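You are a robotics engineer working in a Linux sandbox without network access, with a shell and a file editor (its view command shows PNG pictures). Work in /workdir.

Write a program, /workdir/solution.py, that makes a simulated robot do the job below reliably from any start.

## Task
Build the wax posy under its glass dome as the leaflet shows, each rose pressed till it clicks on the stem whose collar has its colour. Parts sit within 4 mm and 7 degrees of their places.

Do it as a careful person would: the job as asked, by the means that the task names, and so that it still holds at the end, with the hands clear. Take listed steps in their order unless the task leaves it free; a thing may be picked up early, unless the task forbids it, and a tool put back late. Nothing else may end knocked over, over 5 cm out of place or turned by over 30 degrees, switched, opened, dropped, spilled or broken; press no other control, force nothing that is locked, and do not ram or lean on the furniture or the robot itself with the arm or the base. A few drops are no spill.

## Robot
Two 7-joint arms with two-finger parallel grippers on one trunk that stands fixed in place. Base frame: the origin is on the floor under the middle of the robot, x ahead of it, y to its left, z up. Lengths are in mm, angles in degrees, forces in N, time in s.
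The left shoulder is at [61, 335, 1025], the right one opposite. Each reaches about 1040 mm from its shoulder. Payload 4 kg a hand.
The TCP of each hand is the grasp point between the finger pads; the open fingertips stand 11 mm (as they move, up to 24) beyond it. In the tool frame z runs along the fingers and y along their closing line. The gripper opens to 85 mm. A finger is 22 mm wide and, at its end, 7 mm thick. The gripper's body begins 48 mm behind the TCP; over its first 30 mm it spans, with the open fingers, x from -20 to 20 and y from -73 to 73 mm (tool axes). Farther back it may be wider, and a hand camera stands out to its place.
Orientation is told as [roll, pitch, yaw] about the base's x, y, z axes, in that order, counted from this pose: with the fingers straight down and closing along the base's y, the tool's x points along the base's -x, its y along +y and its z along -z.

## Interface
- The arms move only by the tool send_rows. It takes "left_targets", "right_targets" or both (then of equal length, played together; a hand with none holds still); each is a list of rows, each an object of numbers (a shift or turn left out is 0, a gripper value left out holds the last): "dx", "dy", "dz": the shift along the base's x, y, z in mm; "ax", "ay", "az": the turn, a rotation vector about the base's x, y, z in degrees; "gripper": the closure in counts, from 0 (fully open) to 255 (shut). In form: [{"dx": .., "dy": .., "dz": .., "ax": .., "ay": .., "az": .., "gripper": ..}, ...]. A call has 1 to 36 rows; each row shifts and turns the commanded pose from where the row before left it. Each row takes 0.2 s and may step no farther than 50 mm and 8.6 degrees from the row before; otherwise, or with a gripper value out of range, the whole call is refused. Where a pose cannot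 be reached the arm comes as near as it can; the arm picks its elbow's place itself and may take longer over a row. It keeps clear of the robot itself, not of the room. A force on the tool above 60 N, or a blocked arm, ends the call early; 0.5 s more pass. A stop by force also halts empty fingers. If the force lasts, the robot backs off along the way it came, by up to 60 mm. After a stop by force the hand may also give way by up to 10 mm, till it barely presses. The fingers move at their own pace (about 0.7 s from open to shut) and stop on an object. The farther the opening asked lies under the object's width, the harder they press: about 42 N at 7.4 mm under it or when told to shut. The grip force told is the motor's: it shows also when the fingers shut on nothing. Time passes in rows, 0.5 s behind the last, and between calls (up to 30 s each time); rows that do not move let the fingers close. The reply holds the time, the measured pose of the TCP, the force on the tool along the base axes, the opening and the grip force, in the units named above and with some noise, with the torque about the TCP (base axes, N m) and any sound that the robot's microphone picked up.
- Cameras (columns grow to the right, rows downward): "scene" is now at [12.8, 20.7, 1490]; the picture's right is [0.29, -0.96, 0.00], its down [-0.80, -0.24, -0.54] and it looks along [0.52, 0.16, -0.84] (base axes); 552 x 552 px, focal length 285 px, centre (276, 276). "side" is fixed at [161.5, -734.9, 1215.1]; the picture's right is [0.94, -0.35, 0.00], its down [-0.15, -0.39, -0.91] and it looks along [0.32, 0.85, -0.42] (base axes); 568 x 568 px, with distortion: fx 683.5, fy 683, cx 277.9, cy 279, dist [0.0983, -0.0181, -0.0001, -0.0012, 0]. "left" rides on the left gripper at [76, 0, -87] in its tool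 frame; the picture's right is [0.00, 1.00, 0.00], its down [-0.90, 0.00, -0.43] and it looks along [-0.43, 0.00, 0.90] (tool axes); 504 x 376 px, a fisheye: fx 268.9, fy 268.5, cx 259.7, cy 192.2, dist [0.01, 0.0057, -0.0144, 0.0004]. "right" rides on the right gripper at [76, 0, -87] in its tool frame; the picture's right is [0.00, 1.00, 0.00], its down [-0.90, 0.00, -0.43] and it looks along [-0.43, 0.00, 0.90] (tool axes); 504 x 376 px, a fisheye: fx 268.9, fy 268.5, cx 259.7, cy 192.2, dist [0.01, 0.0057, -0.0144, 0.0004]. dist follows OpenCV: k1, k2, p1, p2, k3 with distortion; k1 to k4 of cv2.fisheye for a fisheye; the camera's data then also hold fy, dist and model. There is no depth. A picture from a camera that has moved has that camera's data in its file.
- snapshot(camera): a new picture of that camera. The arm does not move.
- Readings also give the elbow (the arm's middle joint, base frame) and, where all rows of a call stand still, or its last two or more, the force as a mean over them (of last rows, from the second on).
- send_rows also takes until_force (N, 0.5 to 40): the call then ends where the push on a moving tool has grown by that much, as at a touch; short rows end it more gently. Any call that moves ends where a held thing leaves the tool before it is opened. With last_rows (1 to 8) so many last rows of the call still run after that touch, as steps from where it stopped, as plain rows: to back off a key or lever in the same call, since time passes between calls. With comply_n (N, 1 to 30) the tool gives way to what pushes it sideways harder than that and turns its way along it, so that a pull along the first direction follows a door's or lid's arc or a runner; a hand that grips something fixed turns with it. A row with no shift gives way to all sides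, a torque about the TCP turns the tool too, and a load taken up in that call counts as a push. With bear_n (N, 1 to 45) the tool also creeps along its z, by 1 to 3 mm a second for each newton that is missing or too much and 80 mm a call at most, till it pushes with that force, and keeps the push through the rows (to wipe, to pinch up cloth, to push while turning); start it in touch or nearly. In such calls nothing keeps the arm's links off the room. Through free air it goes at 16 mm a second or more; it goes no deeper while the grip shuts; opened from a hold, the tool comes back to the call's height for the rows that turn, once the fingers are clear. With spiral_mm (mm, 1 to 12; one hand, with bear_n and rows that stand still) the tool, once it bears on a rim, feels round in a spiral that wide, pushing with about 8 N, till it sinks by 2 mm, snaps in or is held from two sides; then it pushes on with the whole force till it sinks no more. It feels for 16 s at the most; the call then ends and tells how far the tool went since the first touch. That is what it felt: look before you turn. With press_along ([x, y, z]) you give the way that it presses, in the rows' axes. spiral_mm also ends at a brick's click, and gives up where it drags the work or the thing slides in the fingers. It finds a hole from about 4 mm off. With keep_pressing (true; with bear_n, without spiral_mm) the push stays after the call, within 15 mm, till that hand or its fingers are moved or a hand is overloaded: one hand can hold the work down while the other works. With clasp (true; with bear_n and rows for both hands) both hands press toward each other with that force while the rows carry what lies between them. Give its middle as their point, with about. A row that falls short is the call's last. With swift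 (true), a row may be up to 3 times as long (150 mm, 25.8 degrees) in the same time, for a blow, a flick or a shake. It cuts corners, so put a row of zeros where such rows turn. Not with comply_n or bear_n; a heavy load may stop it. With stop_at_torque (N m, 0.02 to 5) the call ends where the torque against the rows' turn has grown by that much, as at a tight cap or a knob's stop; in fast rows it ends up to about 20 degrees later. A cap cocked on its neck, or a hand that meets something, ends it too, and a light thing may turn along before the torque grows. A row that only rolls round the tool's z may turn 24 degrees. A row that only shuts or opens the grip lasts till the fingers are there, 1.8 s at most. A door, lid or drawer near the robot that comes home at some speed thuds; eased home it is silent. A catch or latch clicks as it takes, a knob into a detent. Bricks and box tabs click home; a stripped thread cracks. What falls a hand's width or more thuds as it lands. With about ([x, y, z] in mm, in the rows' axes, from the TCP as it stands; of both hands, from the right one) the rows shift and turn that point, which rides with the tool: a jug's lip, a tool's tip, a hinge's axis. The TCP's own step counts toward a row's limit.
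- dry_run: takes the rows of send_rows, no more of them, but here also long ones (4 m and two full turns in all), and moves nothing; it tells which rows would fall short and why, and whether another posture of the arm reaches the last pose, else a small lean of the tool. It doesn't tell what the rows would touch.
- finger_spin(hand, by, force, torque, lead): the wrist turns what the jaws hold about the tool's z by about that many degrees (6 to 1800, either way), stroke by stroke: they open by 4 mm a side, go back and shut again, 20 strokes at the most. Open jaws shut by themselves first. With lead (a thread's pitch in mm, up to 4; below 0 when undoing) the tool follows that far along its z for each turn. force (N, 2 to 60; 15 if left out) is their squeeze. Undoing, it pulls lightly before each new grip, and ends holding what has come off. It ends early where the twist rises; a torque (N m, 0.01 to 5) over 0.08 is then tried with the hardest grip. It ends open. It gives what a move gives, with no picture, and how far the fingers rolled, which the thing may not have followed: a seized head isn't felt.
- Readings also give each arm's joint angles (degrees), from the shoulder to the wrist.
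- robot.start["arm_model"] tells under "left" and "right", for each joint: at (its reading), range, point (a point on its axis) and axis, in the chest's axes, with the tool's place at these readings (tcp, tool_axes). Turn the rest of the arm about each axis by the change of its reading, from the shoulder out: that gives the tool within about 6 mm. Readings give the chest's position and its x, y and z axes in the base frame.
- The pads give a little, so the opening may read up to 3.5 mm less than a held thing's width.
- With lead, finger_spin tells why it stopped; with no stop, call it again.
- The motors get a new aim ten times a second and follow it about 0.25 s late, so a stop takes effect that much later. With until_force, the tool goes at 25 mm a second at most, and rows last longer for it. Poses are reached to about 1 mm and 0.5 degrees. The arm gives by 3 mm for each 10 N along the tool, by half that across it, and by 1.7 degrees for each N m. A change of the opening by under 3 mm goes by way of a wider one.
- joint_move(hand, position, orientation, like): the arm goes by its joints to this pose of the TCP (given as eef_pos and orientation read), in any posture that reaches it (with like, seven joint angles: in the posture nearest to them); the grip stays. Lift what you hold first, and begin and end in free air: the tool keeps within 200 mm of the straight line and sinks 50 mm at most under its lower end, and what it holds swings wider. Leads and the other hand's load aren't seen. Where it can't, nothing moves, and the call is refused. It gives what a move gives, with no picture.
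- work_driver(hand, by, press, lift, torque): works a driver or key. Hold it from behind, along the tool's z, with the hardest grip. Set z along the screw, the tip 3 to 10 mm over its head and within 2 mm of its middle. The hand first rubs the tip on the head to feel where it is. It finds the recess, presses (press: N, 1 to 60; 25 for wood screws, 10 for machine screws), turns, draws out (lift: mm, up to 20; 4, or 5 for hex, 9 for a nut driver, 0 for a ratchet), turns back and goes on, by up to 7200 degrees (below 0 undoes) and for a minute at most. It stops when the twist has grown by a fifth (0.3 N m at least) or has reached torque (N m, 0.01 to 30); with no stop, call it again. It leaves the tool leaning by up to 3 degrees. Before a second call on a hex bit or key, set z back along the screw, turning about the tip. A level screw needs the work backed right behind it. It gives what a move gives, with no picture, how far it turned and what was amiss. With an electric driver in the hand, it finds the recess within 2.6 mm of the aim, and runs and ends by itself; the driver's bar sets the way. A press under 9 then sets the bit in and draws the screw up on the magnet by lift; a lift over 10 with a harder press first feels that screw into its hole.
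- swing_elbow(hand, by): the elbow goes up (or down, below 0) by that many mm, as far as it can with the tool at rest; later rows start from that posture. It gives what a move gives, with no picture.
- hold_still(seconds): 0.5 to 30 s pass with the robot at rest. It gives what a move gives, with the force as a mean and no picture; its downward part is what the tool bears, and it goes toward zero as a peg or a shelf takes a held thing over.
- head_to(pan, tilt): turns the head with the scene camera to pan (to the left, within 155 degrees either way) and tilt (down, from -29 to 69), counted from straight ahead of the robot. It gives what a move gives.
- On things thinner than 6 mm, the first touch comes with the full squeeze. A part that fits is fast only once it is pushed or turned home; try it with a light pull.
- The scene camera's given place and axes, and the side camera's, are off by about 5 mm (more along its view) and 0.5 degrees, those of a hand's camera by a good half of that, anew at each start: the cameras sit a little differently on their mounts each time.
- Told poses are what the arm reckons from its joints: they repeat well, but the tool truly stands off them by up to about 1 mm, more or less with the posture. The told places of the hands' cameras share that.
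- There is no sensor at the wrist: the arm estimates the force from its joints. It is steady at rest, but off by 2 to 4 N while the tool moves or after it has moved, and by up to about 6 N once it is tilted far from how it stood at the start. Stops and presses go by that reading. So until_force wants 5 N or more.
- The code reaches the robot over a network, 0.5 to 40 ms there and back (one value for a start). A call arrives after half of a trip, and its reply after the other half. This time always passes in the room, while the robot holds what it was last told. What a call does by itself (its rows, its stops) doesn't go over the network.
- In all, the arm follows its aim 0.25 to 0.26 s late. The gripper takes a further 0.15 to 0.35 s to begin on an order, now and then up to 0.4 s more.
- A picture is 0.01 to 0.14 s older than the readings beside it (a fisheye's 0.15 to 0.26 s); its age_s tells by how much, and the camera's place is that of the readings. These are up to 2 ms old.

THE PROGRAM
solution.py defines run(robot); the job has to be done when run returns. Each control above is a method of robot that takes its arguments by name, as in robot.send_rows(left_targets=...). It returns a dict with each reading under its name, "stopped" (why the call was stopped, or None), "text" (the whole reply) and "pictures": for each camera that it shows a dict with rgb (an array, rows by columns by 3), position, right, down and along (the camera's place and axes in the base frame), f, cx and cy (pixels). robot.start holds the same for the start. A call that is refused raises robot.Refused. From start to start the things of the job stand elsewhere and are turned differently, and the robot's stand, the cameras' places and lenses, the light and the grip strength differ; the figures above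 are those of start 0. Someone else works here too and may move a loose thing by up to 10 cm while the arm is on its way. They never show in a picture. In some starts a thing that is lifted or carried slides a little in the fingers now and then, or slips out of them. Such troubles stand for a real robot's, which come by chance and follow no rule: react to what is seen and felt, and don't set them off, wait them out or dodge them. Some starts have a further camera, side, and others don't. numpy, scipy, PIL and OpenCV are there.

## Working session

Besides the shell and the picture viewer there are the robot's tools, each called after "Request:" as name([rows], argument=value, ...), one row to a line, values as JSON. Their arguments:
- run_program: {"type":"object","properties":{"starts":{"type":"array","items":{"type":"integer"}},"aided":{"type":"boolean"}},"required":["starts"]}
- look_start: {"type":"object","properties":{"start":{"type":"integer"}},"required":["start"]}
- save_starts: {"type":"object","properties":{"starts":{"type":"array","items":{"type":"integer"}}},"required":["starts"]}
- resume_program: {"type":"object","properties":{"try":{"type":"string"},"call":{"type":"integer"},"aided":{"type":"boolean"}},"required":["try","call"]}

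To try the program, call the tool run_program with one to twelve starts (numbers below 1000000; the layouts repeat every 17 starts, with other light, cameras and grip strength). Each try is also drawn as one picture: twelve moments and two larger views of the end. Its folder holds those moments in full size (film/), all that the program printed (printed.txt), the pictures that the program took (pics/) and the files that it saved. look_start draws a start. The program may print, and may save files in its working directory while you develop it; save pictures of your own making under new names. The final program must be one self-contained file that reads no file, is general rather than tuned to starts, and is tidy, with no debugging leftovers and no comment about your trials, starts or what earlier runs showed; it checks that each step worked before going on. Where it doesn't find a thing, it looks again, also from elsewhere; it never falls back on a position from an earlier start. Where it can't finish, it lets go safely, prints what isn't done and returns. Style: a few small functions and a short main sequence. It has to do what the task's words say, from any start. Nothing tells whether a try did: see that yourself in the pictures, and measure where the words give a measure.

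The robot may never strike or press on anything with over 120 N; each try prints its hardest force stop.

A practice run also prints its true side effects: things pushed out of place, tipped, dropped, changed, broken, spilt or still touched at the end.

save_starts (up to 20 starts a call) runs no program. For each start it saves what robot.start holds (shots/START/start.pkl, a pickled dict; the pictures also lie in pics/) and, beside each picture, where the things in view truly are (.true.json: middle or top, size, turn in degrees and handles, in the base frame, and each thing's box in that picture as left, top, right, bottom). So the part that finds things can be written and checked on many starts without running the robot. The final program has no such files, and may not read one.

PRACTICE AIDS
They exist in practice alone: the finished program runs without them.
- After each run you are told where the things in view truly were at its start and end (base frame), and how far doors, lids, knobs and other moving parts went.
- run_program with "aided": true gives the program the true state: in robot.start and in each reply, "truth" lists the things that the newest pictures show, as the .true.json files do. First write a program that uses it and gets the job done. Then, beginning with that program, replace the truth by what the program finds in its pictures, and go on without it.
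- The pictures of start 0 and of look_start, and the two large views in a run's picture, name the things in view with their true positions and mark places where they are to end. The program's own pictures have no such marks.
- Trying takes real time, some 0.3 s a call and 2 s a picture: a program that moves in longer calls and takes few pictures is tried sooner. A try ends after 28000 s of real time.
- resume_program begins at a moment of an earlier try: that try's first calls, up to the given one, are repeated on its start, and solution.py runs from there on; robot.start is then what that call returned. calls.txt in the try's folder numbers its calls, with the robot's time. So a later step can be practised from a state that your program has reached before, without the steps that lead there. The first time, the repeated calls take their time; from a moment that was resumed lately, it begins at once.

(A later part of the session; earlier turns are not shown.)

Request:
run_program(starts=[1,18,35], aided=true)

```text
start 1: the program ran to its end; ended at 114 s after 78 calls; force stops 0; side effects: none; picture: runs/007_start1/film.png
truly, at the start (base frame, mm): green stem holder middle [309.0, 73.0, 756.0], turned 164.0 degrees; short stem middle [460.0, -67.0, 771.0], turned -91.0 degrees; medium stem middle [459.0, -147.0, 777.0], turned -91.0 degrees; long stem middle [460.0, -107.0, 784.0], turned -91.0 degrees; tall stem middle [458.0, -187.0, 798.0], turned -91.0 degrees; wax leaf middle [414.0, -246.0, 743.0], turned 17.0 degrees; wax leaf middle [417.0, 215.0, 743.0], turned 20.0 degrees; wax leaf middle [528.0, -27.0, 743.0], turned -8.0 degrees; glass dome middle [431.0, 387.0, 831.0], turned -145.0 degrees; yellow wax rose middle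 [632.0, -255.0, 757.0], turned -63.0 degrees; red wax rose middle [317.0, -23.0, 757.0], turned 163.0 degrees; pink wax rose middle [330.0, -249.0, 757.0], turned -52.0 degrees; white wax rose middle [490.0, 259.0, 757.0], turned -36.0 degrees; stem rest middle [459.0, -127.0, 752.0], turned -91.0 degrees; rose rest middle [350.0, -140.0, 749.0], turned -90.0 degrees; leaflet middle [632.0, 9.0, 888.0], turned -87.0 degrees
truly, at the end (base frame, mm): green stem holder middle [451.0, 49.0, 774.0], turned 147.0 degrees; short stem middle [435.0, 25.0, 785.0], turned -33.0 degrees; medium stem middle [437.0, 75.0, 791.0], turned -152.0 degrees; long stem middle [479.0, 48.0, 798.0], turned -91.0 degrees; tall stem middle [450.0, 49.0, 812.0], turned -92.0 degrees; wax leaf middle [414.0, -246.0, 743.0], turned 17.0 degrees; wax leaf middle [453.0, 36.0, 776.0], turned -78.0 degrees; wax leaf middle [528.0, -27.0, 743.0], turned -8.0 degrees; glass dome middle [431.0, 387.0, 831.0], turned -145.0 degrees; yellow wax rose middle [632.0, -255.0, 757.0], turned -63.0 degrees; red wax rose middle [317.0, -23.0, 757.0], turned 163.0 degrees; pink wax rose middle [330.0, -249.0, 757.0], turned -52.0 degrees; white wax rose middle [490.0, 259.0, 757.0], turned -36.0 degrees; walnut base middle [450.0, 50.0, 753.0], turned -90.0 degrees; leaflet middle [632.0, 9.0, 888.0], turned -87.0 degrees; stem rest middle [459.0, -129.0, 752.0], turned -92.0 degrees
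finger_force: 0.1
left_joint angles: [-4.9, 8.1, -10.5, 107.2, 0.8, 64.6, 83.8]
left_elbow: [117.0, 339.9, 1442.0]
right
right grip 201.0 18.3 0.0 t 79.0 [ 0.  -1.9  0.9] {}
   truth [('green stem holder', [450.0, 51.0, 774.0], 149.0, 0), ('medium stem', [436.0, 76.0, 791.0], -151.0, 0)]
right grip 195.0 20.5 0.0 t 84.2 [-0.9  0.3  0.2] {}
right grip 255 9.6 30.6 t 87.1 [-1.7 -2.1  1.6] {}
   truth [('long stem', [480.0, 48.0, 812.0], -91.0, 0)]
right go [479.  50. 833. -90.   0.   0.] err [0.5 0.2 5.5] [ 0.2 -0.  -0.2] stopped in row 8 (right hand): the force on the tool changed by as much as was asked; the commanded pose now lies on the row's line, as far along as the tool got t 94.1 F [-1.1 -3.   1.3] j [ 25  50 -33  76  28  61  28] {'stopped in row 8 (right hand)': "the force on the tool changed by as much as was asked; the commanded pose now lies on the row's line, as far along as the tool got"}
clock: 94.1
left_eef_pos: [400.5, 298.9, 998.7]
left_orientation: [-0.2, 0.8, 90.4]
left_ft_force: [-1.1, 0.2, -1.9]
left_wrist_torque: [-0.14, -0.31, 0.03]
left_opening: 23.9
left_finger_force: 0.0
left_joint angles: [-4.9, 8.1, -10.5, 107.2, 0.8, 64.6, 83.8]
left_elbow: [117.0, 339.9, 1442.0]
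righ
right grip 201.0 18.3 0.1 t 95.5 [ 0.2 -2.5  0.5] {}
   truth [('green stem holder', [451.0, 49.0, 774.0], 147.0, 0), ('long stem', [479.0, 48.0, 798.0], -91.0, 0)]
right grip 195.0 20.5 0.0 t 100.5 [-0.9 -2.5  2. ] {}
right grip 255 9.6 30.7 t 102.9 [-1.8  0.2  1.4] {}
   truth [('tall stem', [450.0, 48.0, 843.0], -92.0, 1)]
right go [450.  50. 862. -90.   0.   0.] err [0.5 0.7 5.7] [-0.1 -0.   0.2] stopped in row 13 (right hand): the force on the tool changed by as much as was asked; the commanded pose now lies on the row's line, as far along as the tool got t 110.7 F [-2.5 -2.   3.2] j [ 26  46 -34  79  27  63  26] {'stopped in row 13 (right hand)': "the force on the tool changed by as much as was asked; the commanded pose now lies on the row's line, as far along as the tool got"}
clock: 110.7
left_eef_pos: [400.7, 299.0, 998.9]
left_orientation: [-0.2, 0.8, 90.4]
left_ft_force: [0.0, -0.3, -1.0]
left_wrist_torque: [-0.05, -0.11, 0.05]
left_opening: 23.9
left_finger_force: 0.0
left_joint angles: [-4.9, 8.1, -10.5, 107.2, 0.8, 64.6, 83.8]
left_elbow: [117.0, 339.9, 1442.0]
rig
right grip 201.0 18.3 0.2 t 112.1 [-2.7 -1.2  2.5] {}
   truth [('green stem holder', [451.0, 49.0, 774.0], 147.0, 0), ('tall stem', [450.0, 49.0, 812.0], -92.0, 0)]
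wall 94.75854825973511

start 18: the program ran to its end; ended at 112 s after 78 calls; force stops 0; side effects: none; picture: runs/007_start18/film.png
truly, at the start (base frame, mm): green stem holder middle [309.0, 73.0, 756.0], turned 164.0 degrees; short stem middle [460.0, -67.0, 771.0], turned -91.0 degrees; medium stem middle [459.0, -147.0, 777.0], turned -91.0 degrees; long stem middle [460.0, -107.0, 784.0], turned -91.0 degrees; tall stem middle [458.0, -187.0, 798.0], turned -91.0 degrees; wax leaf middle [414.0, -246.0, 743.0], turned 17.0 degrees; wax leaf middle [417.0, 215.0, 743.0], turned 20.0 degrees; wax leaf middle [528.0, -27.0, 743.0], turned -8.0 degrees; glass dome middle [430.0, 387.0, 831.0], turned -145.0 degrees; yellow wax rose middle [632.0, -254.0, 757.0], turned -63.0 degrees; red wax rose middle [317.0, -23.0, 757.0], turned 163.0 degrees; pink wax rose middle [330.0, -249.0, 757.0], turned -52.0 degrees; white wax rose middle [490.0, 260.0, 757.0], turned -36.0 degrees; leaflet middle [632.0, 9.0, 888.0], turned -87.0 degrees; leaf rest middle [525.0, -135.0, 751.0], turned -90.0 degrees; stem rest middle [459.0, -127.0, 752.0], turned -91.0 degrees
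truly, at the end (base frame, mm): green stem holder middle [450.0, 49.0, 774.0], turned 148.0 degrees; short stem middle [434.0, 25.0, 785.0], turned -32.0 degrees; medium stem middle [436.0, 75.0, 791.0], turned -152.0 degrees; long stem middle [479.0, 48.0, 798.0], turned -91.0 degrees; tall stem middle [450.0, 50.0, 812.0], turned -91.0 degrees; wax leaf middle [414.0, -246.0, 743.0], turned 17.0 degrees; wax leaf middle [446.0, 44.0, 773.0], turned 34.0 degrees; wax leaf middle [528.0, -27.0, 743.0], turned -8.0 degrees; glass dome middle [431.0, 387.0, 831.0], turned -144.0 degrees; yellow wax rose middle [632.0, -254.0, 757.0], turned -63.0 degrees; red wax rose middle [317.0, -23.0, 757.0], turned 163.0 degrees; pink wax rose middle [330.0, -249.0, 757.0], turned -52.0 degrees; white wax rose middle [490.0, 260.0, 757.0], turned -36.0 degrees; walnut base middle [450.0, 50.0, 753.0], turned -90.0 degrees; leaflet middle [632.0, 9.0, 888.0], turned -87.0 degrees; stem rest middle [457.0, -129.0, 752.0], turned -91.0 degrees
finger_force: 0.2
left_joint angles: [-3.9, 8.0, -9.3, 107.2, 0.6, 64.8, 84.5]
left_elbow: [117.0, 338.8, 1442.1]
right_eef_
right grip 201.0 18.0 0.1 t 77.8 [ 0.  -0.1  1.5] {}
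   truth [('green stem holder', [450.0, 51.0, 774.0], 150.0, 0), ('medium stem', [435.0, 76.0, 791.0], -151.0, 0)]
right grip 195.0 20.0 0.0 t 83.0 [ 0.  -0.1  0.8] {}
right grip 255 9.6 36.7 t 85.8 [-0.8 -1.7  0.9] {}
   truth [('long stem', [479.0, 49.0, 812.0], -91.0, 2)]
right go [479.  50. 833. -90.   0.   0.] err [ 0.7 -0.1  5.6] [0.  0.  0.1] stopped in row 8 (right hand): the force on the tool changed by as much as was asked; the commanded pose now lies on the row's line, as far along as the tool got t 92.4 F [-0.5 -0.6  2.8] j [ 30  48 -24  76  20  60  34] {'stopped in row 8 (right hand)': "the force on the tool changed by as much as was asked; the commanded pose now lies on the row's line, as far along as the tool got"}
clock: 92.4
left_eef_pos: [399.9, 299.4, 998.9]
left_orientation: [0.0, 0.7, 89.9]
left_ft_force: [-0.4, -0.3, -0.9]
left_wrist_torque: [0.04, -0.09, 0.08]
left_opening: 23.6
left_finger_force: 0.1
left_joint angles: [-3.9, 8.0, -9.3, 107.2, 0.6, 64.8, 84.5]
left_elbow: [117.0, 338.8, 1442.1]
right_
right grip 201.0 18.0 0.1 t 93.5 [-0.4 -0.8  2.2] {}
   truth [('green stem holder', [449.0, 50.0, 774.0], 149.0, 0), ('long stem', [478.0, 49.0, 798.0], -91.0, 0)]
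right grip 195.0 20.0 0.1 t 98.8 [0.7 0.6 1.5] {}
right grip 255 9.6 37.2 t 101.4 [-0.8  0.2 -0.3] {}
   truth [('tall stem', [450.0, 48.0, 842.0], -91.0, 1)]
right go [450.  50. 862. -90.   0.   0.] err [0.5 1.2 5.9] [-0.2 -0.1  0.1] stopped in row 13 (right hand): the force on the tool changed by as much as was asked; the commanded pose now lies on the row's line, as far along as the tool got t 109.5 F [-0.9 -1.4  1. ] j [ 31  44 -25  79  20  61  31] {'stopped in row 13 (right hand)': "the force on the tool changed by as much as was asked; the commanded pose now lies on the row's line, as far along as the tool got"}
clock: 109.5
left_eef_pos: [399.9, 299.4, 998.9]
left_orientation: [0.0, 0.7, 89.9]
left_ft_force: [-1.0, 0.0, -0.4]
left_wrist_torque: [-0.05, -0.27, -0.05]
left_opening: 23.6
left_finger_force: 0.0
left_joint angles: [-3.9, 8.0, -9.3, 107.2, 0.6, 64.8, 84.5]
left_elbow: [117.0, 338.8, 1442.1]
righ
right grip 201.0 18.0 0.1 t 110.6 [-1.  -1.4  0.6] {}
   truth [('green stem holder', [450.0, 49.0, 774.0], 148.0, 0), ('tall stem', [450.0, 50.0, 812.0], -91.0, 0)]
wall 96.13887524604797

start 35: the program ran to its end; ended at 113 s after 78 calls; force stops 0; side effects: none; picture: runs/007_start35/film.png
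truly, at the start (base frame, mm): green stem holder middle [309.0, 73.0, 756.0], turned 164.0 degrees; short stem middle [460.0, -67.0, 771.0], turned -91.0 degrees; medium stem middle [459.0, -147.0, 777.0], turned -91.0 degrees; long stem middle [460.0, -107.0, 784.0], turned -91.0 degrees; tall stem middle [458.0, -187.0, 798.0], turned -91.0 degrees; wax leaf middle [414.0, -246.0, 743.0], turned 17.0 degrees; wax leaf middle [417.0, 215.0, 743.0], turned 20.0 degrees; wax leaf middle [528.0, -27.0, 743.0], turned -8.0 degrees; glass dome middle [430.0, 387.0, 831.0], turned -145.0 degrees; yellow wax rose middle [632.0, -254.0, 757.0], turned -63.0 degrees; red wax rose middle [317.0, -23.0, 757.0], turned 163.0 degrees; pink wax rose middle [330.0, -249.0, 757.0], turned -52.0 degrees; white wax rose middle [490.0, 260.0, 757.0], turned -36.0 degrees; stem rest middle [459.0, -127.0, 752.0], turned -91.0 degrees; leaflet middle [632.0, 9.0, 888.0], turned -87.0 degrees; rose rest middle [350.0, -140.0, 749.0], turned -90.0 degrees
truly, at the end (base frame, mm): green stem holder middle [450.0, 49.0, 774.0], turned 150.0 degrees; short stem middle [436.0, 24.0, 785.0], turned -31.0 degrees; medium stem middle [436.0, 75.0, 792.0], turned -151.0 degrees; long stem middle [479.0, 49.0, 798.0], turned -91.0 degrees; tall stem middle [450.0, 49.0, 812.0], turned -91.0 degrees; wax leaf middle [414.0, -246.0, 743.0], turned 17.0 degrees; wax leaf middle [472.0, 12.0, 791.0], turned -150.0 degrees; wax leaf middle [528.0, -27.0, 743.0], turned -8.0 degrees; glass dome middle [431.0, 387.0, 831.0], turned -144.0 degrees; yellow wax rose middle [632.0, -254.0, 757.0], turned -63.0 degrees; red wax rose middle [317.0, -23.0, 757.0], turned 163.0 degrees; pink wax rose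 middle [330.0, -249.0, 757.0], turned -52.0 degrees; white wax rose middle [490.0, 260.0, 757.0], turned -36.0 degrees; walnut base middle [450.0, 50.0, 753.0], turned -90.0 degrees; leaflet middle [632.0, 9.0, 888.0], turned -87.0 degrees; stem rest middle [458.0, -128.0, 752.0], turned -91.0 degrees
go [ 435.5   75.1  820.  -150.     0.    -0. ] err [1.5 2.  5.1] [-0.1 -0.4  0.1] None t 76.9 F [ 0.1 -1.8  9.5] j [ 42  46  -9  80   9  54 -24] {}
clock: 76.9
left_eef_pos: [399.7, 300.2, 999.5]
left_orientation: [-0.2, 0.6, 90.3]
left_ft_force: [0.3, -1.9, -0.5]
left_wrist_torque: [0.36, 0.03, 0.12]
left_opening: 24.0
left_finger_force: 0.1
left_joint angles: [-5.1, 8.0, -10.6, 107.2, 1.0, 64.7, 83.9]
left_elbow: [115.9, 341.1, 1441.9]
right_
right grip 201.0 18.0 0.1 t 78.7 [ 0.2 -0.2  0.9] {}
   truth [('green stem holder', [450.0, 50.0, 774.0], 150.0, 0), ('medium stem', [437.0, 75.0, 792.0], -151.0, 3)]
right grip 195.0 19.9 0.0 t 83.9 [-1.6  0.3  1.2] {}
right grip 255 9.6 31.9 t 86.7 [ 0.1 -0.8  0.7] {}
   truth [('long stem', [480.0, 49.0, 812.0], -91.0, 1)]
right go [479.  50. 833. -90.   0.   0.] err [1.5 0.9 5.2] [0.1 0.  0.2] stopped in row 8 (right hand): the force on the tool changed by as much as was asked; the commanded pose now lies on the row's line, as far along as the tool got t 93.5 F [-0.1 -0.6  1.7] j [ 30  48 -23  76  20  59  34] {'stopped in row 8 (right hand)': "the force on the tool changed by as much as was asked; the commanded pose now lies on the row's line, as far along as the tool got"}
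clock: 93.5
left_eef_pos: [399.8, 300.2, 999.5]
left_orientation: [-0.2, 0.6, 90.3]
left_ft_force: [-0.3, -2.0, 0.3]
left_wrist_torque: [0.44, -0.06, -0.06]
left_opening: 24.0
left_finger_force: 0.0
left_joint angles: [-5.1, 8.0, -10.6, 107.2, 1.0, 64.7, 83.9]
left_elbow: [115.9, 341.1, 1441.9]
righ
right grip 201.0 18.0 0.0 t 94.6 [ 0.2 -0.5  0.3] {}
   truth [('green stem holder', [450.0, 50.0, 774.0], 150.0, 0), ('long stem', [480.0, 50.0, 798.0], -91.0, 0)]
right grip 195.0 19.9 0.0 t 99.5 [ 1.1 -0.5  2.3] {}
right grip 255 9.6 31.8 t 102.0 [ 1.1  0.5 -0.1] {}
   truth [('tall stem', [450.0, 49.0, 843.0], -90.0, 0)]
right go [450.  50. 862. -90.   0.   0.] err [0.9 1.6 5.4] [ 0.3 -0.2  0.2] None t 109.6 F [-0.7 -0.2  7.8] j [ 31  44 -24  80  19  60  32] {}
clock: 109.6
left_eef_pos: [399.7, 300.2, 999.5]
left_orientation: [-0.2, 0.6, 90.3]
left_ft_force: [-0.3, -2.0, 0.4]
left_wrist_torque: [0.37, 0.05, 0.07]
left_opening: 24.0
left_finger_force: 0.1
left_joint angles: [-5.1, 8.0, -10.6, 107.2, 1.0, 64.7, 83.9]
left_elbow: [115.9, 341.1, 1441.9]
right
right grip 201.0 18.0 0.0 t 111.1 [-0.6  0.1  0.1] {}
   truth [('green stem holder', [450.0, 49.0, 774.0], 150.0, 0), ('tall stem', [450.0, 49.0, 812.0], -91.0, 0)]
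wall 99.10696196556091
```

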